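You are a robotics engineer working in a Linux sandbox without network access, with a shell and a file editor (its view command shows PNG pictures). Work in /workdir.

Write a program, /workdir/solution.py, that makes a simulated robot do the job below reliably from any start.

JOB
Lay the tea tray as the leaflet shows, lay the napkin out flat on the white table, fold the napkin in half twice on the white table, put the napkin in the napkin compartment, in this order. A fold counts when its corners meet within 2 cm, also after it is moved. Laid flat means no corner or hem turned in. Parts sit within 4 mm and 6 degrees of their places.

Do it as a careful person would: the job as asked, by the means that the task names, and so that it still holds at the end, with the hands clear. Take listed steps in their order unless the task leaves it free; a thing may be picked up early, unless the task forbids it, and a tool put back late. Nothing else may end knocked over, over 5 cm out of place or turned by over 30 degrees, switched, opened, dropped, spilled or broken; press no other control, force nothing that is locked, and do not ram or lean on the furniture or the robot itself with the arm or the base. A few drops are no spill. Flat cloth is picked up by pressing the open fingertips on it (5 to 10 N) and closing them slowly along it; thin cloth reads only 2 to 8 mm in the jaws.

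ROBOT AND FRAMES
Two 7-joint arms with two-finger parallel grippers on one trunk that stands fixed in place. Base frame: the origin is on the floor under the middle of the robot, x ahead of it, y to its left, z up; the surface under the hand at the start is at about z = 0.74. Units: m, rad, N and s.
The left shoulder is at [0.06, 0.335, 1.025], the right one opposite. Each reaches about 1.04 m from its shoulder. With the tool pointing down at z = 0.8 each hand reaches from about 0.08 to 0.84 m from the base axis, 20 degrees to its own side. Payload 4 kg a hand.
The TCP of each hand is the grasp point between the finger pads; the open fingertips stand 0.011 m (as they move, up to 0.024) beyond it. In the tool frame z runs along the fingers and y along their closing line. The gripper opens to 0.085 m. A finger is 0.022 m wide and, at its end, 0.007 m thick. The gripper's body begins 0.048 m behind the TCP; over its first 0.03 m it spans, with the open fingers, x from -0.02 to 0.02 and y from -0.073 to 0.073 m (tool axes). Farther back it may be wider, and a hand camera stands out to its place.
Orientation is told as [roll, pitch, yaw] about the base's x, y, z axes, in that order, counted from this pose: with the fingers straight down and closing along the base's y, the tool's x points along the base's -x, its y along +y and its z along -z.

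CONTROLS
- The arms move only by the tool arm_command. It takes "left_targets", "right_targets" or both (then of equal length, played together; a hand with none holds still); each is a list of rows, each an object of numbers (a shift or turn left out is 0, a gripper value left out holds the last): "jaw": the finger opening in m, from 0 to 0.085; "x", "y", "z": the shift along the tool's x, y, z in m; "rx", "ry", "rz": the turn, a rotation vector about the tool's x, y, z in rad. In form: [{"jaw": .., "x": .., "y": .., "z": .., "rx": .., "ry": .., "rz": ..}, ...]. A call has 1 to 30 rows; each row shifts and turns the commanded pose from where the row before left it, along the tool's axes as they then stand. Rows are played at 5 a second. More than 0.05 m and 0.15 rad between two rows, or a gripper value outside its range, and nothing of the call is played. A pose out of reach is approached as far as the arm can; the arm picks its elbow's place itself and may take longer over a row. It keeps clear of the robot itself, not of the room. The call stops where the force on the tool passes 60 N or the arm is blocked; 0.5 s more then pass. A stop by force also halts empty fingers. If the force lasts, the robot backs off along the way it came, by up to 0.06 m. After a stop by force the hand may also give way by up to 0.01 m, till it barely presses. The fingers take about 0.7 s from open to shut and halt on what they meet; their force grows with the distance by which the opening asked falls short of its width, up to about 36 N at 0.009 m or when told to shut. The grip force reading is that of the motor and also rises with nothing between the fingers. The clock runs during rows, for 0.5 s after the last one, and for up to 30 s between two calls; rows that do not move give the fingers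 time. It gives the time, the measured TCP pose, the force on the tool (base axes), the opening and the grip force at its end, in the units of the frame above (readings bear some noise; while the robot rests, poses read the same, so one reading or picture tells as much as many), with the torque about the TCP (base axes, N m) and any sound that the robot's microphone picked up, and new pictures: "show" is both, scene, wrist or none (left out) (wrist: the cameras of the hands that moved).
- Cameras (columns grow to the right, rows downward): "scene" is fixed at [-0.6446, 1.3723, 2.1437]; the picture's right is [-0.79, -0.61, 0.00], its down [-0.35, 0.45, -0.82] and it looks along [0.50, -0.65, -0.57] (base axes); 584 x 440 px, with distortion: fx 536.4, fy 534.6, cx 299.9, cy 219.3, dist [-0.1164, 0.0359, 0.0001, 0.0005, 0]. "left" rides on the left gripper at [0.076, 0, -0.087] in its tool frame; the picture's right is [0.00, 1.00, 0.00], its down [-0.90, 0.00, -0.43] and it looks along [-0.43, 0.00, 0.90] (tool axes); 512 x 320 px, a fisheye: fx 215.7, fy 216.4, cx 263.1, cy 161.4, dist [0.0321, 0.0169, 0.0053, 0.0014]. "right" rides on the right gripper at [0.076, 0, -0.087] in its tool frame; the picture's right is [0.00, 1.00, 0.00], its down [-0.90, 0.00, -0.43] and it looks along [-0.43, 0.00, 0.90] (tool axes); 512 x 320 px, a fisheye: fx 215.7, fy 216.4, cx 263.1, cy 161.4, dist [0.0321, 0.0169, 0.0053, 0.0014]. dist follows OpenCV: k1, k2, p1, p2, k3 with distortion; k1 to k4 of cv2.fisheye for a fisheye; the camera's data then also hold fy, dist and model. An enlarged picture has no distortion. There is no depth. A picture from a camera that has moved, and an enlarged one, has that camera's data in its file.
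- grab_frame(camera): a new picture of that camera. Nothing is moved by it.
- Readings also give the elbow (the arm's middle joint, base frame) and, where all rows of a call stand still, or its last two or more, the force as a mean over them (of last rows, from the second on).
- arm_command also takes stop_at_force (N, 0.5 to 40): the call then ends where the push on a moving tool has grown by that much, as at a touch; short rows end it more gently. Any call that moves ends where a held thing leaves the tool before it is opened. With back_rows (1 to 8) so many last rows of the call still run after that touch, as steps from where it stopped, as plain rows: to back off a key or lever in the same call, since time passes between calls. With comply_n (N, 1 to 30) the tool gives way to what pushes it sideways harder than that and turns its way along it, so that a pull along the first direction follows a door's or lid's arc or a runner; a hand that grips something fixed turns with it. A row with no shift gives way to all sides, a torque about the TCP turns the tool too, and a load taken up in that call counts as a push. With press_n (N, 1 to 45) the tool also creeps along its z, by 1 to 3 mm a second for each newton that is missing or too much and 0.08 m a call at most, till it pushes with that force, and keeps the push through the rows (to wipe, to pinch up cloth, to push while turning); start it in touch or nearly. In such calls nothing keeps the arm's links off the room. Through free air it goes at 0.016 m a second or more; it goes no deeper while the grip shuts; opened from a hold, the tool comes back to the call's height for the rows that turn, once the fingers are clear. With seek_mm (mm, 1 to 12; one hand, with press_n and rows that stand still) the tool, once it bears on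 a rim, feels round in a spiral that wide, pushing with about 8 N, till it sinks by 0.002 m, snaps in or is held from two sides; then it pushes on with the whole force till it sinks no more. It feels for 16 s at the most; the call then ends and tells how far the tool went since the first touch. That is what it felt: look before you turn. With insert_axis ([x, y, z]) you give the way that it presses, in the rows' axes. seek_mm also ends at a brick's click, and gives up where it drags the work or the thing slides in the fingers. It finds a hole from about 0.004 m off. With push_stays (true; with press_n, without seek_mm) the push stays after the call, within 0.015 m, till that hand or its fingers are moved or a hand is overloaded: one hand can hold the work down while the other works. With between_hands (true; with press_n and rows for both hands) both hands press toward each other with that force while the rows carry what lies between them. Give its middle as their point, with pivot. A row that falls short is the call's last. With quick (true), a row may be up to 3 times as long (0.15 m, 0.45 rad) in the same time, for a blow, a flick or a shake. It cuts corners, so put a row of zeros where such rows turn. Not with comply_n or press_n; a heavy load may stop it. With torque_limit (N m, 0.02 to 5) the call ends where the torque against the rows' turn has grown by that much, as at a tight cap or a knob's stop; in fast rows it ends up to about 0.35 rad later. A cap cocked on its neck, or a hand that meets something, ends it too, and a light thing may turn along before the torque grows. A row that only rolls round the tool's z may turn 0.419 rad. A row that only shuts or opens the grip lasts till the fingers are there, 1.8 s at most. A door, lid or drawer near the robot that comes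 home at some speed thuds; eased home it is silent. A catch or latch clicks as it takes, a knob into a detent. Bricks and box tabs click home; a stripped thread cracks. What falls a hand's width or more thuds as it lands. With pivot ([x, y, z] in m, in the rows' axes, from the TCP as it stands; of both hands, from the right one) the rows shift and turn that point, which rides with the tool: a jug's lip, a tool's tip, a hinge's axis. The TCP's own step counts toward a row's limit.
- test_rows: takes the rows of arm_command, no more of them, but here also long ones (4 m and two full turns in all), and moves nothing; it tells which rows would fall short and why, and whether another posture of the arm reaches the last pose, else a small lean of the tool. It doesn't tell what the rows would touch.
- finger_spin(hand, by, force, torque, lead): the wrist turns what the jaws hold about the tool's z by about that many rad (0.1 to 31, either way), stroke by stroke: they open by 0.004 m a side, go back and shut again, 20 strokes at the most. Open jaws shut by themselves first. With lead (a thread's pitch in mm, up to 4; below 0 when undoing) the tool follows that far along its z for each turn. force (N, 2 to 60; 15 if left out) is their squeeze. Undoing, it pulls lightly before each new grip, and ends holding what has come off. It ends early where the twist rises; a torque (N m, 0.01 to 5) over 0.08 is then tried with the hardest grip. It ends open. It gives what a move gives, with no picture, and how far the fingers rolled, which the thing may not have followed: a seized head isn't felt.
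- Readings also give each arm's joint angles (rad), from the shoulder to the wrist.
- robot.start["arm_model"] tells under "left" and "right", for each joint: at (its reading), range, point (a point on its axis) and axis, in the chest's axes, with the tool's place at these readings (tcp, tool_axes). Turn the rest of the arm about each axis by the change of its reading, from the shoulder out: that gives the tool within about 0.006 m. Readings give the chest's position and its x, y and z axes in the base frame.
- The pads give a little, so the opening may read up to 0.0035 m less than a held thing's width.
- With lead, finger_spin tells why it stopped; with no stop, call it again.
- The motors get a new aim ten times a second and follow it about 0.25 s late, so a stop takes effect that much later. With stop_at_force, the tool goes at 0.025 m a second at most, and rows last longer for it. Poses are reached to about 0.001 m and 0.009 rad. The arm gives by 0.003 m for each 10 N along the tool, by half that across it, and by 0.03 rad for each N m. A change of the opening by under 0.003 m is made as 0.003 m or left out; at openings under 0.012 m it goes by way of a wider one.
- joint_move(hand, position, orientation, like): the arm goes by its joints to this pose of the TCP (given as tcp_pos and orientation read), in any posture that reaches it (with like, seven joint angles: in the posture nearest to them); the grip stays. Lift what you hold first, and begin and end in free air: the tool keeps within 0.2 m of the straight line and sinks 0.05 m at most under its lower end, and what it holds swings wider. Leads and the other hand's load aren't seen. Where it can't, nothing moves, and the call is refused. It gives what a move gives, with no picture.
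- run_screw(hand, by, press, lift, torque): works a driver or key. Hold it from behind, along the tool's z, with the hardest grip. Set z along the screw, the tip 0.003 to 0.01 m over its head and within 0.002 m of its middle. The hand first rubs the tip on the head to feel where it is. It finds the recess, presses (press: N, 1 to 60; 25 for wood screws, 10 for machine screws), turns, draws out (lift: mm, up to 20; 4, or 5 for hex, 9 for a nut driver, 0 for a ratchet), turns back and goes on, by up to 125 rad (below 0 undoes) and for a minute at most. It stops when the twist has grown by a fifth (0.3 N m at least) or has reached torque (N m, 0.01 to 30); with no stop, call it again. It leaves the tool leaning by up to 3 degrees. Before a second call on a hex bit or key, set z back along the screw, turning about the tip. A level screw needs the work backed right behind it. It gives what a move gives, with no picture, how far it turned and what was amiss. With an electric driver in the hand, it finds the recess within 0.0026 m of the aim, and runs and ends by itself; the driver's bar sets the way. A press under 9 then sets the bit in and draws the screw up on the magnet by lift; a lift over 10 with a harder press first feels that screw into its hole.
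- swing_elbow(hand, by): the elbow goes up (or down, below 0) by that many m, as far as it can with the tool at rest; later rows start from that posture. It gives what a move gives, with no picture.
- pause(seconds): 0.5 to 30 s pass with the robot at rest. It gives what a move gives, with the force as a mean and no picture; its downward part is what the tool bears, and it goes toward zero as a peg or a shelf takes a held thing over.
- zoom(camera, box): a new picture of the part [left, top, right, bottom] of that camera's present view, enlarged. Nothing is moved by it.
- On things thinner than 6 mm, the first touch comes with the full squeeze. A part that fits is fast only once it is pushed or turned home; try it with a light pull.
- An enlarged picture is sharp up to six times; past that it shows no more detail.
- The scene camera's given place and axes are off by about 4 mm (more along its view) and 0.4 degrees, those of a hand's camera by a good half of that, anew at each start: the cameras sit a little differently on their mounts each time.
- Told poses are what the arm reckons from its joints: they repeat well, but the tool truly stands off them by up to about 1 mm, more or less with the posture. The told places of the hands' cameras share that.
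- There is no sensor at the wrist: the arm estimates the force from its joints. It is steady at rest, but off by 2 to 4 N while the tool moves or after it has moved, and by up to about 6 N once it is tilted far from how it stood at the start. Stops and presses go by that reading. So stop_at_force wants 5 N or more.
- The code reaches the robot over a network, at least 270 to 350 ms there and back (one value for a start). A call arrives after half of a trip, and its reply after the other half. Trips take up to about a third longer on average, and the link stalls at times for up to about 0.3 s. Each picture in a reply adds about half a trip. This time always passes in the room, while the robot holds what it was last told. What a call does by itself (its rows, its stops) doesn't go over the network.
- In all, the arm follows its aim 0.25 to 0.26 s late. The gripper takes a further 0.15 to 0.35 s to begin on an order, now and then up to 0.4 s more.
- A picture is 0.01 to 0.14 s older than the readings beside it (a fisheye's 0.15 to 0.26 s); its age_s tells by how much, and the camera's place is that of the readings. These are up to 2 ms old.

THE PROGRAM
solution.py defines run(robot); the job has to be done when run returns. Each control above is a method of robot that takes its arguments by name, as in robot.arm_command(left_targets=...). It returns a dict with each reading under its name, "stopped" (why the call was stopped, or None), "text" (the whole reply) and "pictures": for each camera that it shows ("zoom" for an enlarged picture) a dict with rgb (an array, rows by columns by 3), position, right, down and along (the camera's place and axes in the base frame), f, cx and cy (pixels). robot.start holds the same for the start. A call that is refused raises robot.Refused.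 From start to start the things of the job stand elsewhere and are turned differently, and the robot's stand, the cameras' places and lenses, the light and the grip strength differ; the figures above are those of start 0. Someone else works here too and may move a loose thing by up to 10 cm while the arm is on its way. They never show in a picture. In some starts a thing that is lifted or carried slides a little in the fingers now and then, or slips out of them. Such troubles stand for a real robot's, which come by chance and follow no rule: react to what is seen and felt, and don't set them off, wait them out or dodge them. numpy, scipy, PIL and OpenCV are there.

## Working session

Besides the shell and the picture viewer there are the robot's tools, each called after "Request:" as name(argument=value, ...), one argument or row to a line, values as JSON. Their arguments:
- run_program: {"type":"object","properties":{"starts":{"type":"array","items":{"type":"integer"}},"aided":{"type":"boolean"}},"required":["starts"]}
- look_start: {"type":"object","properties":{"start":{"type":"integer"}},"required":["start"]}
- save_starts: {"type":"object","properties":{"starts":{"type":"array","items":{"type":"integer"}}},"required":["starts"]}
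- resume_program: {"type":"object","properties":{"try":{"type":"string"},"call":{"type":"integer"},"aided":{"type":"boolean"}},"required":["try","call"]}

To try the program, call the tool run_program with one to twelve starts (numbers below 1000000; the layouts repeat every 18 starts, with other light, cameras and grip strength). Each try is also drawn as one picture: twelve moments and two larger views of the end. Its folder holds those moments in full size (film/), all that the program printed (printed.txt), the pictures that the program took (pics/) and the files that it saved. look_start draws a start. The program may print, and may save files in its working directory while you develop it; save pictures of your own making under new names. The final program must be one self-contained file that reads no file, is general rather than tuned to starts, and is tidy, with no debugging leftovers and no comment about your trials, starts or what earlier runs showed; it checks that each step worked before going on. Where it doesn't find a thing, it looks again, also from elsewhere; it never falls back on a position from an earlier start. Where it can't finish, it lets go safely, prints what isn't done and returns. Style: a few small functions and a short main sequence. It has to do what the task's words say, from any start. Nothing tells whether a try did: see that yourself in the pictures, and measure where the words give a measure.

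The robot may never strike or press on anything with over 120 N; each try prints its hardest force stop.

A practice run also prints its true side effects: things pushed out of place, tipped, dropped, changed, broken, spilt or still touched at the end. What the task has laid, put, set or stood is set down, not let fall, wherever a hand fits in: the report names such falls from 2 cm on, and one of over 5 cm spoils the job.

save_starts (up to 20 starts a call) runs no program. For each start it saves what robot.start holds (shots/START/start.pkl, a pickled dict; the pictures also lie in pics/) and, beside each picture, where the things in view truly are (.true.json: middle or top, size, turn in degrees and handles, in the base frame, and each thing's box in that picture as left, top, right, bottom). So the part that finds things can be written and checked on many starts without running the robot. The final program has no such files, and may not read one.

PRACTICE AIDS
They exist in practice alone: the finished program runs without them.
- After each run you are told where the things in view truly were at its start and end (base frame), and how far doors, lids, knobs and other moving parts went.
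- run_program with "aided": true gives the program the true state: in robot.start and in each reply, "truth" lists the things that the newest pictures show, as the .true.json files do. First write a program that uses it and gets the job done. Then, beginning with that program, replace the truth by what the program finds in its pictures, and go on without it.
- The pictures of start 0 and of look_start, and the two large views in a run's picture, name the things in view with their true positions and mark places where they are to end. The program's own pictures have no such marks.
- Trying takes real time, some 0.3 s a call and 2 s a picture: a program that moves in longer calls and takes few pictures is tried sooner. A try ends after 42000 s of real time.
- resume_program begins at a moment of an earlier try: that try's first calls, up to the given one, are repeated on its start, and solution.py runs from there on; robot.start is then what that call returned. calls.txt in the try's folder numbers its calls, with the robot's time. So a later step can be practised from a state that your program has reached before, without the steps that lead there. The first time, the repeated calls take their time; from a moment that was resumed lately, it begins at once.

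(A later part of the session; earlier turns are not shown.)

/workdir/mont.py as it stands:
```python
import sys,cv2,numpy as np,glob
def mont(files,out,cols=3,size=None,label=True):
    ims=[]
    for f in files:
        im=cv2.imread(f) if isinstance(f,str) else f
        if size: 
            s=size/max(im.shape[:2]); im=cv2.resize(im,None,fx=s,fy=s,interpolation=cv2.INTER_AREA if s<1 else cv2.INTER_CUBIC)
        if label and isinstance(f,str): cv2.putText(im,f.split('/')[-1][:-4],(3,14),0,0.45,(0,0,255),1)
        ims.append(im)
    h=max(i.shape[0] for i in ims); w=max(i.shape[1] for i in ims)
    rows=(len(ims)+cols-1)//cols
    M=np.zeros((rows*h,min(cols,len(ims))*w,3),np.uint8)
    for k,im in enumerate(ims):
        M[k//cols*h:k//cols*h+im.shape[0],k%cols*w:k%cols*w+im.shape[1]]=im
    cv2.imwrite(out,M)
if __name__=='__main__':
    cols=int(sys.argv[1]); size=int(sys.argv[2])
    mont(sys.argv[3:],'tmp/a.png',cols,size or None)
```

```bash
cd /workdir; cat > src/base.py <<'E'
import time
import cv2
import numpy as np
from scipy.spatial.transform import Rotation

DOWN = np.diag([-1.0, 1.0, -1.0])
TABLE_Z = 0.74
SHOULDER = {"left": np.array([0.06, 0.335, 1.025]), "right": np.array([0.06, -0.335, 1.025])}

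def attitude(yaw=0.0, pitch=0.0, roll=0.0):
    return Rotation.from_euler("xyz", [roll, pitch, yaw]).as_matrix() @ DOWN

def unit(v):
    return np.asarray(v, float) / np.linalg.norm(v)

def heading(v):
    return float(np.arctan2(v[1], v[0]))

def wrap(a, middle=0.0, period=2*np.pi):
    return (a - middle + period/2) % period - period/2 + middle

def at(xy, z):
    return np.array([xy[0], xy[1], z])

def lean(hand, p, yaw, reach=0.70):
    best=None
    for t in np.radians(np.arange(0, 61, 1.0)):
        for pitch in (t, -t):
            d=np.linalg.norm(p - 0.31 * attitude(yaw, pitch)[:, 2] - SHOULDER[hand])
            if d < reach:
                return pitch
            if best is None or d<best[0]: best=(d,pitch)
    return best[1]

def project(pic, P):
    P = np.asarray(P, float).reshape(-1, 3) - pic["position"]
    X = P @ np.array([pic["right"], pic["down"], pic["along"]]).T
    model = pic.get("model")
    if model == "fisheye":
        r = np.hypot(X[:, 0], X[:, 1]) + 1e-12
        t = np.arctan2(r, X[:, 2])
        k = pic["dist"]
        s = t * (1 + k[0] * t**2 + k[1] * t**4 + k[2] * t**6 + k[3] * t**8) / r
        x, y = X[:, 0] * s, X[:, 1] * s
    else:
        x, y = X[:, 0] / X[:, 2], X[:, 1] / X[:, 2]
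        if model == "radial":
            k1, k2, p1, p2, k3 = pic["dist"]
            r2 = x * x + y * y
            s = 1 + k1 * r2 + k2 * r2**2 + k3 * r2**3
            x, y = x * s + 2 * p1 * x * y + p2 * (r2 + 2 * x * x), y * s + p1 * (r2 + 2 * y * y) + 2 * p2 * x * y
    return np.stack([pic["f"] * x + pic["cx"], pic.get("fy", pic["f"]) * y + pic["cy"]], 1)

class Plan:
    """A picture redrawn as a map of a level plane: rows run along x, columns along y."""
    def __init__(self, pic, centre, half, z, res=0.001):
        n = int(round(half / res))
        self.res, self.origin = res, np.asarray(centre[:2], float) - n * res
        g = np.arange(2 * n + 1) * res
        self.x, self.y = np.meshgrid(g + self.origin[0], g + self.origin[1], indexing="ij")
        uv = project(pic, np.stack([self.x, self.y, np.full_like(self.x, z)], -1)).reshape(*self.x.shape, 2).astype(np.float32)
        self.rgb = cv2.remap(pic["rgb"], uv, None, cv2.INTER_LINEAR).astype(np.float32)
    def to_xy(self, ij):
        return self.origin + np.asarray(ij, float) * self.res
    def to_ij(self, xy):
        return (np.asarray(xy, float)[..., :2] - self.origin) / self.res

class Rig:
    def __init__(self, robot):
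        self.robot = robot
        self.last = robot.start
        self.yaw = {h: wrap(self.last[h + "_orientation"][2], m) for h, m in (("left", 2.0), ("right", -2.0))}
    def pose(self, hand):
        r, p, y = self.last[hand + "_orientation"]
        return np.array(self.last[hand + "_tcp_pos"], float), attitude(y, p, r)
    def angles(self, hand):
        r, p, y = self.last[hand + "_orientation"]
        return wrap(y, 2.0 if hand == "left" else -2.0), p
    def path(self, hand, way):
        """way: list of (p, yaw, pitch, jaw); None keeps; pitch 'auto' leans for reach"""
        p = self.pose(hand)[0]
        yaw, pitch = self.angles(hand)
        out = [(p, yaw, pitch, None)]
        for w in way:
            q, y, t, jaw = (tuple(w) + (None,) * 4)[:4]
            p = p if q is None else np.asarray(q, float)
            yaw = yaw if y is None else y
            pitch = lean(hand, p, yaw) if t == "auto" else pitch if t is None else t
            out.append((p, yaw, pitch, jaw))
        return out
    def move(self, ways, step=0.045, turn=0.14, show="none", **kw):
        paths = {h: self.path(h, w) for h, w in ways.items()}
        n = np.max([[max(1, np.ceil(np.linalg.norm(b[0] - a[0]) / step), np.ceil(np.hypot(b[1] - a[1], b[2] - a[2]) / turn)) for a, b in zip(P, P[1:])] for P in paths.values()], axis=0).astype(int)
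        rows = {}
        for h, P in paths.items():
            p, R = self.pose(h)
            rows[h] = []
            for a, b, k in zip(P, P[1:], n):
                for s in np.arange(1, k + 1) / k:
                    q, S = a[0] + s * (b[0] - a[0]), attitude(a[1] + s * (b[1] - a[1]), a[2] + s * (b[2] - a[2]))
                    row = dict(zip(("x", "y", "z", "rx", "ry", "rz"), map(float, (*(R.T @ (q - p)), *Rotation.from_matrix(R.T @ S).as_rotvec()))))
                    if b[3] is not None:
                        row["jaw"] = float(b[3])
                    rows[h].append(row)
                    p, R = q, S
        total = int(sum(n))
        for i in range(0, total, 30):
            args = {h + "_targets": r[i:i + 30] for h, r in rows.items()}
            self.last = self.robot.arm_command(**args, show=show if i + 30 >= total else "none", **kw)
            if self.last["stopped"]:
                print("STOPPED", self.last["stopped"])
                break
        for h,P in paths.items():
            e=np.linalg.norm(self.pose(h)[0]-P[-1][0])
            if e>0.006: print('  short',h,round(e,4),self.last[h+'_joint angles'])
        return self.last
    def go(self, hand, *w, **kw):
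        return self.move({hand: [w]}, **kw)
    def look(self, hand, centre, half):
        p, R = self.pose(hand)
        lens = dict(position=p + R @ [0.076, 0, -0.087], right=R[:, 1], down=R @ [-0.902, 0, -0.431], along=R @ [-0.431, 0, 0.902],
                    f=215.7, cx=263.1, cy=161.4, model="fisheye", dist=[0.0321, 0.0169, 0.0053, 0.0014])
        a = np.linspace(0, 2 * np.pi, 16)
        uv = project(lens, centre + half * np.stack([np.cos(a), np.sin(a), 0 * a], 1))
        box = np.clip([*uv.min(0), *uv.max(0)], 0, [512, 320, 512, 320])
        r = self.robot.zoom(camera=hand, box=[int(b) for b in box])
        self.truth = r.get("truth")
        return r["pictures"]["zoom"]
E
cat > src/dev.py <<'E'
T0=time.time()
def tr(rig,name):
    t=[t for t in (getattr(rig,'truth',None) or rig.robot.start['truth']) if t['name']==name]
    return t[0] if t else None
def rep(rig,tag):
    r=rig.last
    print(tag,'t',r.get('time'),'real %.0f'%(time.time()-T0),*[f"| {h[0]} jaw {r[h+'_gripper_width']} p {r[h+'_tcp_pos']} o {np.round(np.degrees(rig.angles(h)))} F {r[h+'_contact_force']}" for h in ('left','right')])
N=[0]
def cloth_mask(plan):
    rgb=cv2.GaussianBlur(plan.rgb,(0,0),0.7)
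    g=rgb.sum(2); sat=1-rgb.min(2)/(rgb.max(2)+1)
    white=np.median(rgb[(sat<0.25)&(g>200)],0)
    c=rgb/white
    m=((1-c[...,2]/(c[...,:2].mean(2)+1e-3))>0.35)&(c[...,0]<1.5*c[...,1])&(c[...,0]>0.3)
    m=cv2.morphologyEx(m.astype(np.uint8),cv2.MORPH_OPEN,np.ones((2,2),np.uint8))
    m=cv2.morphologyEx(m,cv2.MORPH_CLOSE,cv2.getStructuringElement(cv2.MORPH_ELLIPSE,(11,11)))
    c=max(cv2.findContours(m,cv2.RETR_EXTERNAL,cv2.CHAIN_APPROX_NONE)[0],key=cv2.contourArea)
    m[:]=0; cv2.drawContours(m,[c],-1,1,-1)
    return m,plan.to_xy(c[:,0,::-1])
def view(rig,hand,c,half=0.22,tag='',marks=()):
    pic=rig.look(hand,at(c,0.74),half)
    plan=Plan(pic,c,half+0.03,0.743)
    n=tr(rig,'napkin')
    im=np.ascontiguousarray(plan.rgb[...,::-1].astype(np.uint8))
    if n:
        print('  VIEW',N[0],tag,n['own_corners'],n['lies_open'],'top',n['top_z'])
        for k,q in enumerate(n['own_corners']):
            i,j=plan.to_ij(q); cv2.circle(im,(int(j),int(i)),3,(255,0,0),1); cv2.putText(im,str(k),(int(j)+4,int(i)),0,0.4,(255,0,0))
    cv2.imwrite(f'v{N[0]:02d}_{tag}.png',im); N[0]+=1
    return plan
def grip_pose(hand,xy,yaw,h=0.0):
    pitch=lean(hand,at(xy,0.765),yaw)
    R=attitude(yaw,pitch)
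    tip=R@[0,0,0.023]
    p=at(xy,0.741+h)-tip+[0,0,0.011*abs(np.sin(pitch))]
    return p,yaw,pitch
def pinch(rig,spots,jaw=0.035,press=7,n=4,others=None):
    G={h:grip_pose(h,*s) for h,s in spots.items()}
    rig.move({h:[(p+[0,0,0.08],y,t,jaw),(p+[0,0,0.015],y,t)] for h,(p,y,t) in G.items()})
    rig.move({h:[(p+[0,0,0.0],y,t)] for h,(p,y,t) in G.items()},step=0.008)
    rep(rig,'down')
    rows=[{'jaw':jaw}]*2+[{'jaw':float(j)} for j in np.linspace(jaw,0,n+1)[1:]]+[{'jaw':0}]
    rig.last=rig.robot.arm_command(**{h+'_targets':rows for h in spots},press_n=press)
    rep(rig,'pinched '+str(rig.last['stopped']))
def near_yaw(hand,d,pref):
    return wrap(heading(d)+np.pi/2,pref,np.pi)
def inward(plan,m,q,r=0.03):
    w=(m>0)&(np.hypot(plan.x-q[0],plan.y-q[1])<r)
    return unit([plan.x[w].mean()-q[0],plan.y[w].mean()-q[1]]), w.sum()*1e-6/(np.pi*r*r)
E
cat > src/e3.py <<'E'
def run(robot):
    rig = Rig(robot)
    tx,ty=tr(rig,'white table')['top'][:2]
    c=np.array(tr(rig,'napkin')['centre'][:2])
    rig.move({'left':[(at(c+[0.02,0],1.0),0,0.15)],'right':[([0.45,ty-0.25,1.05],-0.5,0)]})
    print(robot.swing_elbow(hand='right',by=0.1)['text'])
    plan=view(rig,'left',c,0.15,'heap')
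    m,cont=cloth_mask(plan)
    best=None
    for q in tr(rig,'napkin')['own_corners']:
        q=np.array(q); k=np.argmin(np.linalg.norm(cont-q[:2],axis=1))
        d,f=inward(plan,m,cont[k])
        s=np.linalg.norm(cont[k]-q[:2])*30+f+(q[2]-0.741)*20
        if best is None or s<best[0]: best=(s,cont[k],d)
    _,A,d=best
    print('A',best)
    pinch(rig,{'left':(A+d*0.012,near_yaw('left',d,0.9))})
    x=tx-0.19
    rig.move({'left':[(rig.pose('left')[0]+[0,0,0.15],),([x,ty+0.04,1.17],0.0,0)]})
    rep(rig,'hung')
    rig.move({'left':[([x,ty+0.04,1.14],),([x,ty+0.36,0.80],),([x,ty+0.42,0.772],)]},step=0.04)
    rig.go('right',[0.5,ty+0.10,1.08],-np.pi/2,0.5)
    rep(rig,'laid')
    plan=view(rig,'right',[x,ty+0.22],0.22,'kite')
E
cat src/base.py src/dev.py src/e3.py > solution.py
```

```text
(no output)
```

Request:
run_program(
  starts=[7,9,1,14],
  aided=true,
)

```text
start 7: the program ran to its end; ended at 22 s after 10 calls; force stops 0; side effects: tt napkin is still touched; picture: runs/006_start7/film.png
truly, at the start (base frame, m): coaster middle [0.618, -0.35, 0.748], turned -149.0 degrees; teacup middle [0.797, -0.225, 0.773], turned -95.0 degrees; teacup cover middle [0.496, -0.379, 0.753], turned 51.0 degrees; sugar pot middle [0.604, -0.241, 0.761], turned 2.0 degrees; sugar pot lid middle [0.63, -0.475, 0.753], turned 136.0 degrees; creamer middle [0.423, -0.244, 0.766], turned 80.0 degrees; napkin middle [0.423, 0.24, 0.76], its own corners [[0.477, 0.258, 0.741], [0.423, 0.329, 0.744], [0.374, 0.301, 0.741], [0.437, 0.124, 0.778]], 24% lying open; white table top [0.645, 0.12, 0.74], turned 90.0 degrees; napkin compartment top [0.445, -0.08, 0.746], turned -90.0 degrees; tea tray middle [0.505, -0.08, 0.749], turned -90.0 degrees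; leaflet middle [0.862, 0.088, 0.873], turned -90.0 degrees
truly, at the end (base frame, m): coaster middle [0.618, -0.35, 0.748], turned -149.0 degrees; teacup middle [0.797, -0.225, 0.773], turned -95.0 degrees; teacup cover middle [0.496, -0.379, 0.753], turned 51.0 degrees; sugar pot middle [0.604, -0.241, 0.761], turned 2.0 degrees; sugar pot lid middle [0.63, -0.475, 0.753], turned 136.0 degrees; creamer middle [0.423, -0.244, 0.766], turned 80.0 degrees; napkin middle [0.477, 0.371, 0.749], its own corners [[0.496, 0.183, 0.743], [0.458, 0.367, 0.741], [0.444, 0.541, 0.759], [0.436, 0.372, 0.741]], 54% lying open; white table top [0.645, 0.12, 0.74], turned 90.0 degrees; napkin compartment top [0.445, -0.08, 0.746], turned -90.0 degrees; tea tray middle [0.505, -0.08, 0.749], turned -90.0 degrees
time: 3.5
left_tcp_pos: [0.4426, 0.2398, 1.0003]
left_orientation: [0.002, 0.15, 0.0]
left_contact_force: [-1.7, 1.0, 0.2]
left_torque: [-0.28, -0.19, 0.04]
left_gripper_width: 0.0853
left_grip_force: 0.1
left_joint angles: [-0.278, 0.445, -0.716, 1.569, 0.232, 1.374, 2.67]
left_elbow: [0.2292, 0.3851, 1.4059]
right_tcp_pos: [0.4495, -0.1298, 1.0495]
right_orientation: [-0.002, -0.004, -0.503]
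right_contact_force: [-0.2, -0.8, 0.2]
right_torque: [0.09, -0.1, 0.0]
right_gripper_width: 0.0853
right_grip_force: 0.1
right_joint angles: [0.07, 0.375, -0.593, 1.45, 0.213, 1.379, 1.969]
right_elbow: [0.2111, -0.3261, 1.4178]
right hand out of reach, approached as far as the arm can: row 1
chest position: [0.0001, 0.0002, 1.0248]
chest axes: [[1.0, 0.0, 0.0], [0.0, 1.0, 0.0], [0.0, 0.0, 1.0]]
  VIEW 0 heap [[0.477, 0.258, 0.741], [0.423, 0.329, 0.744], [0.374, 0.301, 0.741], [0.437, 0.124, 0.778]] 0.24 top 0.801
A (np.float64(0.29030675136807776), array([0.374, 0.302]), array([ 0.0737665 , -0.99727554]))
down t 7.6 real 25 | l jaw 0.0351 p [0.3762, 0.2898, 0.7645] o [ 4. -0.] F [-1.0, -0.9, -0.4] | r jaw 0.0853 p [0.4495, -0.1299, 1.0495] o [-29.  -0.] F [-0.1, -0.7, 0.0]
pinched None t 10.8 real 47 | l jaw 0.0017 p [0.3762, 0.2892, 0.7655] o [ 4. -0.] F [-1.5, -1.0, 5.4] | r jaw 0.0853 p [0.4494, -0.13, 1.0495] o [-29.  -0.] F [-0.1, -0.6, 0.0]
hung t 14.0 real 73 | l jaw 0.0017 p [0.4559, 0.1587, 1.1653] o [0. 0.] F [-0.5, -1.3, -2.5] | r jaw 0.0853 p [0.4499, -0.1298, 1.0498] o [-29.  -0.] F [-0.1, -0.8, 0.0]
laid t 21.4 real 120 | l jaw 0.0017 p [0.4572, 0.5407, 0.7726] o [0. 0.] F [-1.2, -0.3, -1.2] | r jaw 0.0853 p [0.4994, 0.2191, 1.082] o [-90.  29.] F [-0.4, -0.1, -1.0]
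  VIEW 1 kite [[0.496, 0.183, 0.743], [0.458, 0.367, 0.741], [0.444, 0.541, 0.759], [0.436, 0.372, 0.741]] 0.54 top 0.769

start 9: the program ran to its end; ended at 25 s after 10 calls; force stops 0; side effects: none; picture: runs/006_start9/film.png
truly, at the start (base frame, m): coaster middle [0.509, -0.327, 0.748], turned -88.0 degrees; teacup middle [0.65, -0.315, 0.773], turned -100.0 degrees; teacup cover middle [0.425, -0.523, 0.753], turned -146.0 degrees; sugar pot middle [0.548, -0.449, 0.761], turned -147.0 degrees; sugar pot lid middle [0.751, -0.512, 0.753], turned 20.0 degrees; creamer middle [0.893, -0.309, 0.766], turned 158.0 degrees; napkin middle [0.536, 0.14, 0.758], its own corners [[0.586, 0.166, 0.741], [0.542, 0.241, 0.741], [0.456, 0.149, 0.741], [0.618, 0.098, 0.741]], 25% lying open; white table top [0.745, 0.07, 0.74], turned 90.0 degrees; napkin compartment top [0.545, -0.13, 0.746], turned -90.0 degrees; tea tray middle [0.605, -0.13, 0.749], turned -90.0 degrees
truly, at the end (base frame, m): coaster middle [0.509, -0.327, 0.748], turned -88.0 degrees; teacup middle [0.65, -0.315, 0.773], turned -100.0 degrees; teacup cover middle [0.425, -0.523, 0.753], turned -146.0 degrees; sugar pot middle [0.548, -0.449, 0.761], turned -147.0 degrees; sugar pot lid middle [0.751, -0.512, 0.753], turned 20.0 degrees; creamer middle [0.893, -0.309, 0.766], turned 158.0 degrees; napkin middle [0.53, 0.14, 0.756], its own corners [[0.587, 0.168, 0.741], [0.542, 0.243, 0.741], [0.45, 0.149, 0.741], [0.617, 0.093, 0.743]], 27% lying open; white table top [0.745, 0.07, 0.74], turned 90.0 degrees; napkin compartment top [0.545, -0.13, 0.746], turned -90.0 degrees
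time: 4.4
left_tcp_pos: [0.556, 0.1403, 0.9998]
left_orientation: [0.0, 0.152, 0.0]
left_contact_force: [2.3, -0.2, 1.1]
left_torque: [0.22, 0.39, 0.0]
left_gripper_width: 0.0853
left_grip_force: 0.0
left_joint angles: [0.124, 0.724, -0.466, 1.03, 0.229, 1.581, 2.623]
left_elbow: [0.3349, 0.3021, 1.3418]
right_tcp_pos: [0.4503, -0.1806, 1.0497]
right_orientation: [0.0, -0.004, -0.501]
right_contact_force: [-0.7, 1.6, -0.3]
right_torque: [-0.29, 0.0, -0.08]
right_gripper_width: 0.0853
right_grip_force: 0.0
right_joint angles: [0.105, 0.29, -0.349, 1.522, 0.103, 1.346, 2.176]
right_elbow: [0.1781, -0.3228, 1.4289]
right hand out of reach, approached as far as the arm can: row 1
chest position: [0.0001, 0.0001, 1.0249]
chest axes: [[1.0, 0.0, 0.0], [0.0, 1.0, 0.0], [0.0, 0.0, 1.0]]
  VIEW 0 heap [[0.586, 0.166, 0.741], [0.542, 0.241, 0.741], [0.456, 0.149, 0.741], [0.618, 0.098, 0.741]] 0.25 top 0.807
A (np.float64(0.3288035012983339), array([0.458, 0.148]), array([ 0.90329989, -0.42900969]))
down t 9.4 real 28 | l jaw 0.0347 p [0.4687, 0.1429, 0.7643] o [65. -0.] F [2.3, 0.2, 4.0] | r jaw 0.0853 p [0.4503, -0.1806, 1.0497] o [-29.  -0.] F [-0.1, 1.3, 0.2]
pinched None t 13.2 real 55 | l jaw 0.0 p [0.4689, 0.1428, 0.7648] o [65. -0.] F [1.6, 0.8, 7.3] | r jaw 0.0853 p [0.4502, -0.1806, 1.0497] o [-29.  -0.] F [-0.1, 1.4, 0.0]
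hung t 16.9 real 70 | l jaw 0.0 p [0.5569, 0.1103, 1.1673] o [0. 1.] F [1.1, -0.3, 3.2] | r jaw 0.0853 p [0.4501, -0.1805, 1.0498] o [-29.  -0.] F [-1.8, 2.3, -0.2]
laid t 24.2 real 86 | l jaw 0.0 p [0.5563, 0.4914, 0.7729] o [0. 0.] F [2.3, 0.7, 2.5] | r jaw 0.0853 p [0.5003, 0.1691, 1.0802] o [-90.  28.] F [0.1, 3.8, 0.7]
  VIEW 1 kite [[0.587, 0.168, 0.741], [0.542, 0.243, 0.741], [0.45, 0.149, 0.741], [0.617, 0.093, 0.743]] 0.27 top 0.803

start 1: the program ran to its end; ended at 24 s after 10 calls; force stops 0; side effects: none; picture: runs/006_start1/film.png
truly, at the start (base frame, m): coaster middle [0.567, -0.6, 0.748], turned -93.0 degrees; teacup middle [0.568, -0.435, 0.773], turned -3.0 degrees; teacup cover middle [0.773, -0.371, 0.753], turned 66.0 degrees; sugar pot middle [0.772, -0.468, 0.761], turned 69.0 degrees; sugar pot lid middle [0.459, -0.358, 0.753], turned 23.0 degrees; creamer middle [0.488, -0.433, 0.766], turned -80.0 degrees; napkin middle [0.568, 0.082, 0.759], its own corners [[0.606, 0.104, 0.741], [0.562, 0.174, 0.755], [0.485, 0.065, 0.741], [0.655, 0.054, 0.754]], 23% lying open; white table top [0.745, 0.02, 0.74], turned 90.0 degrees; napkin compartment top [0.545, -0.18, 0.746], turned -90.0 degrees; tea tray middle [0.605, -0.18, 0.749], turned -90.0 degrees
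truly, at the end (base frame, m): coaster middle [0.567, -0.6, 0.748], turned -93.0 degrees; teacup middle [0.568, -0.435, 0.773], turned -3.0 degrees; teacup cover middle [0.773, -0.371, 0.753], turned 66.0 degrees; sugar pot middle [0.772, -0.468, 0.761], turned 69.0 degrees; sugar pot lid middle [0.459, -0.358, 0.753], turned 23.0 degrees; creamer middle [0.488, -0.433, 0.766], turned -80.0 degrees; napkin middle [0.558, 0.068, 0.759], its own corners [[0.612, 0.069, 0.741], [0.507, 0.082, 0.741], [0.453, 0.084, 0.741], [0.483, 0.022, 0.741]], 24% lying open; white table top [0.745, 0.02, 0.74], turned 90.0 degrees; napkin compartment top [0.545, -0.18, 0.746], turned -90.0 degrees
time: 3.5
left_tcp_pos: [0.588, 0.0821, 0.9999]
left_orientation: [0.0, 0.148, 0.0]
left_contact_force: [-0.1, -0.2, -0.5]
left_torque: [-0.09, 0.21, 0.03]
left_gripper_width: 0.0853
left_grip_force: 0.0
left_joint angles: [0.293, 0.855, -0.344, 0.738, 0.183, 1.705, 2.615]
left_elbow: [0.3642, 0.244, 1.3021]
right_tcp_pos: [0.4501, -0.2298, 1.0499]
right_orientation: [0.005, 0.002, -0.501]
right_contact_force: [0.7, -0.1, 0.1]
right_torque: [-0.07, 0.09, -0.05]
right_gripper_width: 0.0853
right_grip_force: 0.1
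right_joint angles: [-0.278, 0.305, -0.703, 1.56, 0.197, 1.347, 2.194]
right_elbow: [0.1761, -0.3701, 1.427]
right hand out of reach, approached as far as the arm can: row 1
chest position: [-0.0001, -0.0, 1.0248]
chest axes: [[1.0, 0.0, 0.0], [0.0, 1.0, 0.0], [0.0, 0.0, 1.0]]
  VIEW 0 heap [[0.606, 0.104, 0.741], [0.562, 0.174, 0.755], [0.485, 0.065, 0.741], [0.655, 0.054, 0.754]] 0.23 top 0.799
A (np.float64(0.4184413373483303), array([0.49 , 0.065]), array([ 0.9998249 , -0.01871289]))
down t 8.8 real 27 | l jaw 0.0352 p [0.5025, 0.0643, 0.7653] o [89.  0.] F [-0.1, -0.2, 4.1] | r jaw 0.0853 p [0.45, -0.2299, 1.0498] o [-29.   0.] F [0.7, -0.3, 1.4]
pinched None t 12.5 real 57 | l jaw 0.0012 p [0.5036, 0.0642, 0.7662] o [89.  0.] F [2.2, -0.5, 5.8] | r jaw 0.0853 p [0.45, -0.2299, 1.0499] o [-29.   0.] F [1.1, 0.1, 1.6]
STOPPED stopped in row 16 (left hand): the held thing left the tool; the commanded pose is now the measured one
  short left 0.0169 [0.436, 0.728, -0.276, 0.459, 0.199, 1.976, 2.489]
hung t 16.6 real 86 | l jaw 0.0 p [0.5534, 0.0582, 1.1533] o [5. 0.] F [-0.4, 0.7, -1.9] | r jaw 0.0853 p [0.45, -0.23, 1.0499] o [-29.   0.] F [1.1, 0.6, -0.2]
laid t 23.3 real 100 | l jaw 0.0 p [0.5553, 0.4407, 0.7721] o [5. 0.] F [-0.1, 1.0, -0.9] | r jaw 0.0853 p [0.5, 0.1202, 1.0796] o [-90.  28.] F [1.0, 1.8, -0.8]
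  VIEW 1 kite [[0.612, 0.069, 0.741], [0.507, 0.082, 0.741], [0.453, 0.084, 0.741], [0.483, 0.022, 0.741]] 0.24 top 0.809

start 14: the program ran to its end; ended at 21 s after 10 calls; force stops 0; side effects: tt napkin is still touched; picture: runs/006_start14/film.png
truly, at the start (base frame, m): coaster middle [0.329, -0.363, 0.748], turned -114.0 degrees; teacup middle [0.715, -0.354, 0.773], turned -164.0 degrees; teacup cover middle [0.391, -0.474, 0.753], turned 169.0 degrees; sugar pot middle [0.52, -0.403, 0.761], turned 62.0 degrees; sugar pot lid middle [0.422, -0.603, 0.753], turned 0.0 degrees; creamer middle [0.501, -0.56, 0.766], turned 145.0 degrees; napkin middle [0.494, 0.122, 0.758], its own corners [[0.535, 0.169, 0.741], [0.501, 0.224, 0.741], [0.412, 0.097, 0.741], [0.596, 0.047, 0.741]], 26% lying open; white table top [0.595, 0.02, 0.74], turned 90.0 degrees; napkin compartment top [0.395, -0.18, 0.746], turned -90.0 degrees; tea tray middle [0.455, -0.18, 0.749], turned -90.0 degrees; leaflet middle [0.78, -0.065, 0.873], turned -99.0 degrees
truly, at the end (base frame, m): coaster middle [0.329, -0.363, 0.748], turned -114.0 degrees; teacup middle [0.715, -0.354, 0.773], turned -164.0 degrees; teacup cover middle [0.391, -0.474, 0.753], turned 169.0 degrees; sugar pot middle [0.52, -0.403, 0.761], turned 62.0 degrees; sugar pot lid middle [0.422, -0.603, 0.753], turned 0.0 degrees; creamer middle [0.501, -0.56, 0.766], turned 145.0 degrees; napkin middle [0.408, 0.293, 0.75], its own corners [[0.407, 0.28, 0.742], [0.398, 0.438, 0.75], [0.29, 0.286, 0.741], [0.49, 0.132, 0.741]], 51% lying open; white table top [0.595, 0.02, 0.74], turned 90.0 degrees; napkin compartment top [0.395, -0.18, 0.746], turned -90.0 degrees; tea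 tray middle [0.455, -0.18, 0.749], turned -90.0 degrees; leaflet middle [0.78, -0.065, 0.873], turned -99.0 degrees
time: 2.9
left_tcp_pos: [0.5141, 0.1217, 0.9996]
left_orientation: [-0.002, 0.148, -0.002]
left_contact_force: [-1.5, 0.0, 0.2]
left_torque: [-0.06, -0.31, -0.08]
left_gripper_width: 0.0851
left_grip_force: 0.0
left_joint angles: [0.016, 0.707, -0.768, 1.18, 0.374, 1.539, 2.429]
left_elbow: [0.33, 0.333, 1.3468]
right_tcp_pos: [0.45, -0.23, 1.0503]
right_orientation: [0.003, 0.0, -0.499]
right_contact_force: [-1.2, -1.2, 0.2]
right_torque: [0.15, -0.38, 0.01]
right_gripper_width: 0.0851
right_grip_force: 0.1
right_joint angles: [1.176, 0.759, 1.791, 1.609, -0.747, 1.693, -3.061]
right_elbow: [0.185, -0.0631, 1.3259]
right hand out of reach, approached as far as the arm can: row 1
chest position: [-0.0, 0.0002, 1.0248]
chest axes: [[1.0, 0.0, 0.0], [0.0, 1.0, 0.0], [0.0, 0.0, 1.0]]
  VIEW 0 heap [[0.535, 0.169, 0.741], [0.501, 0.224, 0.741], [0.412, 0.097, 0.741], [0.596, 0.047, 0.741]] 0.26 top 0.808
A (np.float64(0.32502976155878266), array([0.501, 0.224]), array([-0.32877539, -0.94440815]))
down t 7.0 real 25 | l jaw 0.0355 p [0.4971, 0.213, 0.7655] o [-19.  -0.] F [-0.6, 0.8, 4.6] | r jaw 0.0851 p [0.4499, -0.2302, 1.0503] o [-29.   0.] F [-1.0, -1.2, 0.9]
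pinched None t 10.6 real 57 | l jaw 0.0024 p [0.4983, 0.2116, 0.7666] o [-19.  -0.] F [-0.1, -0.3, 6.4] | r jaw 0.0851 p [0.4498, -0.2303, 1.0503] o [-29.   0.] F [-0.8, -1.2, 1.0]
hung t 14.4 real 88 | l jaw 0.0019 p [0.4052, 0.0605, 1.1662] o [ 0. -0.] F [-0.3, 1.2, 1.1] | r jaw 0.0851 p [0.45, -0.2302, 1.0503] o [-29.   0.] F [-0.9, -0.5, 0.8]
  short right 0.3145 [1.079, 1.03, 2.037, 1.517, -0.991, 2.047, -3.063]
laid t 20.5 real 135 | l jaw 0.0019 p [0.403, 0.4381, 0.7708] o [ 0. -0.] F [-1.0, -0.3, 0.3] | r jaw 0.0851 p [0.4548, -0.19, 1.0525] o [-36.   3.] F [-0.6, -1.9, 0.3]
  VIEW 1 kite [[0.407, 0.28, 0.742], [0.398, 0.438, 0.75], [0.29, 0.286, 0.741], [0.49, 0.132, 0.741]] 0.51 top 0.777
```

```bash
cd /workdir; for d in $(ls -d runs/*|tail -4); do echo $d; grep -E "real|STOP|VIEW|short|right_elbow|Error" $d/printed.txt; done; ls $d; python3 mont.py 4 0 $(for d in $(ls -d runs/*|tail -4); do ls $d/v*.png; done)
```

```text
runs/006_start1
right_elbow: [0.1761, -0.3701, 1.427]
  VIEW 0 heap [[0.606, 0.104, 0.741], [0.562, 0.174, 0.755], [0.485, 0.065, 0.741], [0.655, 0.054, 0.754]] 0.23 top 0.799
down t 8.8 real 27 | l jaw 0.0352 p [0.5025, 0.0643, 0.7653] o [89.  0.] F [-0.1, -0.2, 4.1] | r jaw 0.0853 p [0.45, -0.2299, 1.0498] o [-29.   0.] F [0.7, -0.3, 1.4]
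pinched None t 12.5 real 57 | l jaw 0.0012 p [0.5036, 0.0642, 0.7662] o [89.  0.] F [2.2, -0.5, 5.8] | r jaw 0.0853 p [0.45, -0.2299, 1.0499] o [-29.   0.] F [1.1, 0.1, 1.6]
STOPPED stopped in row 16 (left hand): the held thing left the tool; the commanded pose is now the measured one
  short left 0.0169 [0.436, 0.728, -0.276, 0.459, 0.199, 1.976, 2.489]
hung t 16.6 real 86 | l jaw 0.0 p [0.5534, 0.0582, 1.1533] o [5. 0.] F [-0.4, 0.7, -1.9] | r jaw 0.0853 p [0.45, -0.23, 1.0499] o [-29.   0.] F [1.1, 0.6, -0.2]
laid t 23.3 real 100 | l jaw 0.0 p [0.5553, 0.4407, 0.7721] o [5. 0.] F [-0.1, 1.0, -0.9] | r jaw 0.0853 p [0.5, 0.1202, 1.0796] o [-90.  28.] F [1.0, 1.8, -0.8]
  VIEW 1 kite [[0.612, 0.069, 0.741], [0.507, 0.082, 0.741], [0.453, 0.084, 0.741], [0.483, 0.022, 0.741]] 0.24 top 0.809
runs/006_start14
right_elbow: [0.185, -0.0631, 1.3259]
  VIEW 0 heap [[0.535, 0.169, 0.741], [0.501, 0.224, 0.741], [0.412, 0.097, 0.741], [0.596, 0.047, 0.741]] 0.26 top 0.808
down t 7.0 real 25 | l jaw 0.0355 p [0.4971, 0.213, 0.7655] o [-19.  -0.] F [-0.6, 0.8, 4.6] | r jaw 0.0851 p [0.4499, -0.2302, 1.0503] o [-29.   0.] F [-1.0, -1.2, 0.9]
pinched None t 10.6 real 57 | l jaw 0.0024 p [0.4983, 0.2116, 0.7666] o [-19.  -0.] F [-0.1, -0.3, 6.4] | r jaw 0.0851 p [0.4498, -0.2303, 1.0503] o [-29.   0.] F [-0.8, -1.2, 1.0]
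hung t 14.4 real 88 | l jaw 0.0019 p [0.4052, 0.0605, 1.1662] o [ 0. -0.] F [-0.3, 1.2, 1.1] | r jaw 0.0851 p [0.45, -0.2302, 1.0503] o [-29.   0.] F [-0.9, -0.5, 0.8]
  short right 0.3145 [1.079, 1.03, 2.037, 1.517, -0.991, 2.047, -3.063]
laid t 20.5 real 135 | l jaw 0.0019 p [0.403, 0.4381, 0.7708] o [ 0. -0.] F [-1.0, -0.3, 0.3] | r jaw 0.0851 p [0.4548, -0.19, 1.0525] o [-36.   3.] F [-0.6, -1.9, 0.3]
  VIEW 1 kite [[0.407, 0.28, 0.742], [0.398, 0.438, 0.75], [0.29, 0.286, 0.741], [0.49, 0.132, 0.741]] 0.51 top 0.777
runs/006_start7
right_elbow: [0.2111, -0.3261, 1.4178]
  VIEW 0 heap [[0.477, 0.258, 0.741], [0.423, 0.329, 0.744], [0.374, 0.301, 0.741], [0.437, 0.124, 0.778]] 0.24 top 0.801
down t 7.6 real 25 | l jaw 0.0351 p [0.3762, 0.2898, 0.7645] o [ 4. -0.] F [-1.0, -0.9, -0.4] | r jaw 0.0853 p [0.4495, -0.1299, 1.0495] o [-29.  -0.] F [-0.1, -0.7, 0.0]
pinched None t 10.8 real 47 | l jaw 0.0017 p [0.3762, 0.2892, 0.7655] o [ 4. -0.] F [-1.5, -1.0, 5.4] | r jaw 0.0853 p [0.4494, -0.13, 1.0495] o [-29.  -0.] F [-0.1, -0.6, 0.0]
hung t 14.0 real 73 | l jaw 0.0017 p [0.4559, 0.1587, 1.1653] o [0. 0.] F [-0.5, -1.3, -2.5] | r jaw 0.0853 p [0.4499, -0.1298, 1.0498] o [-29.  -0.] F [-0.1, -0.8, 0.0]
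laid t 21.4 real 120 | l jaw 0.0017 p [0.4572, 0.5407, 0.7726] o [0. 0.] F [-1.2, -0.3, -1.2] | r jaw 0.0853 p [0.4994, 0.2191, 1.082] o [-90.  29.] F [-0.4, -0.1, -1.0]
  VIEW 1 kite [[0.496, 0.183, 0.743], [0.458, 0.367, 0.741], [0.444, 0.541, 0.759], [0.436, 0.372, 0.741]] 0.54 top 0.769
runs/006_start9
right_elbow: [0.1781, -0.3228, 1.4289]
  VIEW 0 heap [[0.586, 0.166, 0.741], [0.542, 0.241, 0.741], [0.456, 0.149, 0.741], [0.618, 0.098, 0.741]] 0.25 top 0.807
down t 9.4 real 28 | l jaw 0.0347 p [0.4687, 0.1429, 0.7643] o [65. -0.] F [2.3, 0.2, 4.0] | r jaw 0.0853 p [0.4503, -0.1806, 1.0497] o [-29.  -0.] F [-0.1, 1.3, 0.2]
pinched None t 13.2 real 55 | l jaw 0.0 p [0.4689, 0.1428, 0.7648] o [65. -0.] F [1.6, 0.8, 7.3] | r jaw 0.0853 p [0.4502, -0.1806, 1.0497] o [-29.  -0.] F [-0.1, 1.4, 0.0]
hung t 16.9 real 70 | l jaw 0.0 p [0.5569, 0.1103, 1.1673] o [0. 1.] F [1.1, -0.3, 3.2] | r jaw 0.0853 p [0.4501, -0.1805, 1.0498] o [-29.  -0.] F [-1.8, 2.3, -0.2]
laid t 24.2 real 86 | l jaw 0.0 p [0.5563, 0.4914, 0.7729] o [0. 0.] F [2.3, 0.7, 2.5] | r jaw 0.0853 p [0.5003, 0.1691, 1.0802] o [-90.  28.] F [0.1, 3.8, 0.7]
  VIEW 1 kite [[0.587, 0.168, 0.741], [0.542, 0.243, 0.741], [0.45, 0.149, 0.741], [0.617, 0.093, 0.743]] 0.27 top 0.803
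calls.txt
film
film.png
pics
printed.txt
solution.py
v00_heap.png
v01_kite.png
```

View /workdir/tmp/a.png

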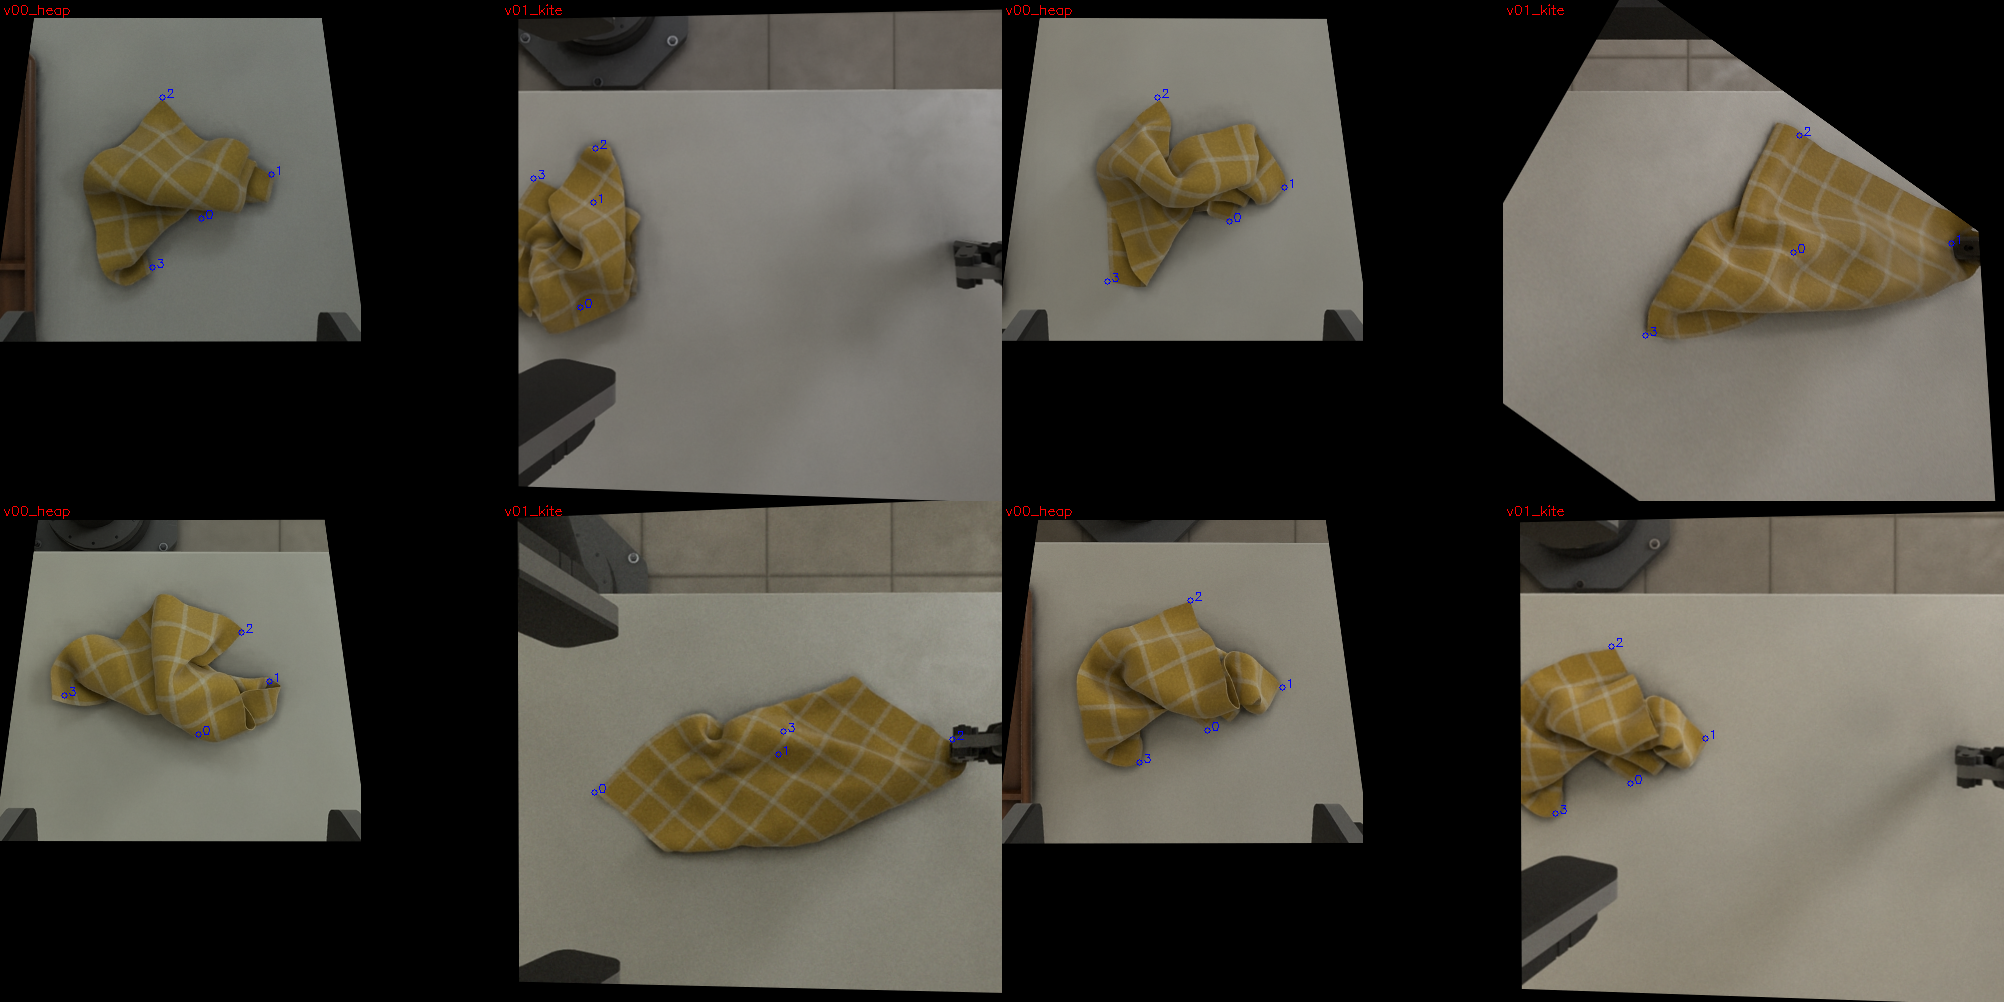

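```bash
cd /workdir; python3 - <<'E'
import pickle,numpy as np
for s in range(0,18):
    d=pickle.load(open(f'/workdir/shots/{s}/start.pkl','rb'))
    print(s,d['left_joint angles'],d['right_joint angles'],d['right_elbow'],d['left_orientation'][2],d['right_orientation'][2])
E
```

```text
0 [0.087, 0.581, -0.607, 1.222, 0.321, 1.431, 2.482] [-0.646, 0.684, -1.178, 1.424, 0.63, 1.443, 2.618] [0.263, -0.4948, 1.3538] 0.002 0.002
1 [0.3, 0.4, -0.384, 1.388, 0.148, 1.381, 2.457] [-0.712, 0.534, -1.239, 1.44, 0.503, 1.518, 2.634] [0.212, -0.474, 1.3899] 0.002 0.0
2 [0.169, 0.606, -0.513, 1.236, 0.29, 1.37, 2.478] [2.117, -0.705, 1.361, 1.667, 0.689, 1.632, 2.374] [0.2081, -0.5541, 1.349] 0.001 -0.002
3 [-0.182, 0.545, -0.764, 1.496, 0.387, 1.255, 2.508] [-0.459, 0.565, -1.166, 1.424, 0.517, 1.484, 2.45] [0.254, -0.436, 1.383] 0.002 -0.001
4 [0.024, 0.401, -0.731, 1.398, 0.267, 1.44, 2.395] [-0.913, 0.663, -1.62, 1.63, 0.663, 1.553, 2.409] [0.206, -0.5379, 1.3602] -0.003 0.0
5 [0.241, 0.632, -0.506, 1.089, 0.291, 1.487, 2.454] [-0.499, 0.737, -1.084, 1.405, 0.649, 1.382, 2.548] [0.301, -0.4709, 1.3401] 0.002 0.0
6 [0.126, 0.606, -0.546, 1.295, 0.311, 1.323, 2.473] [0.518, 0.515, 1.019, 1.438, -0.438, 1.428, -2.637] [0.2481, -0.232, 1.3881] 0.0 0.001
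7 [-0.054, 0.527, -0.686, 1.311, 0.328, 1.417, 2.527] [-0.447, 0.559, -1.094, 1.501, 0.501, 1.384, 2.466] [0.2531, -0.4322, 1.3851] 0.0 0.002
8 [0.131, 0.611, -0.579, 1.234, 0.325, 1.388, 2.457] [-0.677, 0.152, 0.431, 1.854, -0.068, 1.15, -2.011] [0.1079, -0.376, 1.4399] 0.0 -0.002
9 [0.045, 0.506, -0.482, 1.398, 0.236, 1.295, 2.601] [-0.801, 0.682, -1.536, 1.627, 0.682, 1.504, 2.363] [0.233, -0.5249, 1.3551] 0.0 0.0
10 [0.084, 0.595, -0.593, 1.293, 0.326, 1.349, 2.473] [0.679, 0.475, 1.112, 1.625, -0.438, 1.316, -2.639] [0.2189, -0.2129, 1.396] 0.0 0.003
11 [0.255, 0.429, -0.473, 1.412, 0.199, 1.346, 2.412] [0.447, 0.342, 0.974, 1.646, -0.293, 1.311, -2.566] [0.1961, -0.2739, 1.4189] -0.005 -0.002
12 [0.422, 0.656, -0.293, 0.838, 0.178, 1.667, 2.501] [2.039, -0.661, 1.353, 1.67, 0.646, 1.623, 2.44] [0.1841, -0.552, 1.3609] 0.002 0.0
13 [0.337, 0.435, -0.377, 1.377, 0.159, 1.361, 2.424] [0.469, 0.433, 0.887, 1.616, -0.347, 1.258, -2.662] [0.2251, -0.2548, 1.4049] 0.002 0.0
14 [0.103, 0.525, -0.799, 1.381, 0.375, 1.389, 2.239] [0.552, 0.436, 1.239, 1.47, -0.414, 1.525, -2.463] [0.221, -0.242, 1.4039] 0.002 0.002
15 [0.152, 0.613, -0.518, 1.293, 0.3, 1.312, 2.475] [0.414, 0.759, 1.126, 1.33, -0.675, 1.456, -2.473] [0.333, -0.22, 1.3259] 0.002 0.002
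16 [0.325, 0.401, -0.379, 1.293, 0.147, 1.473, 2.45] [0.677, 0.494, 1.131, 1.604, -0.461, 1.339, -2.63] [0.2251, -0.2089, 1.3931] 0.001 -0.004
17 [-0.042, 0.379, -0.771, 1.419, 0.262, 1.449, 2.416] [0.709, 0.445, 1.169, 1.625, -0.421, 1.353, -2.623] [0.208, -0.2161, 1.4022] 0.002 -0.002
```

```bash
cd /workdir
cat > src/e4.py <<'E'
def lay2(rig,tx,ty,dist,drop,xend,yr,yaws):
    zt=0.77+drop+0.02
    x0=xend-drop-0.03
    def P(x,z): return {'left':([x,yr+dist,z],yaws[0],'auto'),'right':([x,yr,z],yaws[1],'auto')}
    def seq(*ps): return {h:[p[h] for p in ps] for h in ('left','right')}
    up={h:(rig.pose(h)[0]+[0,0,0.12],None,'auto') for h in ('left','right')}
    rig.move(seq(up,P(x0,zt)))
    rep(rig,'hung2')
    rig.move(seq(P(x0,zt-0.03),P(xend-0.05,0.80),P(xend,0.772)),step=0.04)
    rep(rig,'laid2')
def run(robot):
    rig = Rig(robot)
    tx,ty=0.645,0.12
    plan=view(rig,'right',[0.455,0.34],0.22,'kite')
    m,cont=cloth_mask(plan)
    poly=cv2.approxPolyDP((cont*1000).astype(np.float32)[:,None],6,True)[:,0]/1000
    print(poly)
    A=rig.pose('left')[0][:2]
    V=poly[np.argmin(np.linalg.norm(poly-[0.555,0.255],axis=1))]
    d,f=inward(plan,m,V)
    Q=V+d*0.018
    pinch(rig,{'right':(Q,wrap(heading(d),-1.57,np.pi))},jaw=0.03)
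    dist=np.linalg.norm(Q-A)
    print('dist',dist)
    lay2(rig,tx,ty,dist,0.24,tx-0.05,ty+0.0,(np.pi/2,-np.pi/2))
    rig.go('right',None,None,None,0.04)
    rig.move({'right':[(rig.pose('right')[0]+[0,0,0.05],),([0.47,ty+0.06,1.06],-np.pi/2,0.3,0.085)]})
    plan=view(rig,'right',[tx-0.16,ty+0.17],0.22,'tri')
E
cat src/base.py src/dev.py src/e4.py > solution.py
cat > show.sh <<'E'
#!/bin/bash
# show.sh N [cols] [size]: last N runs
cd /workdir; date
ds=$(ls -d runs/*|tail -$1)
python3 mont.py ${2:-4} ${3:-0} $(for d in $ds; do ls $d/v*.png; done)
echo $ds
E
chmod +x show.sh
```

```text
(no output)
```

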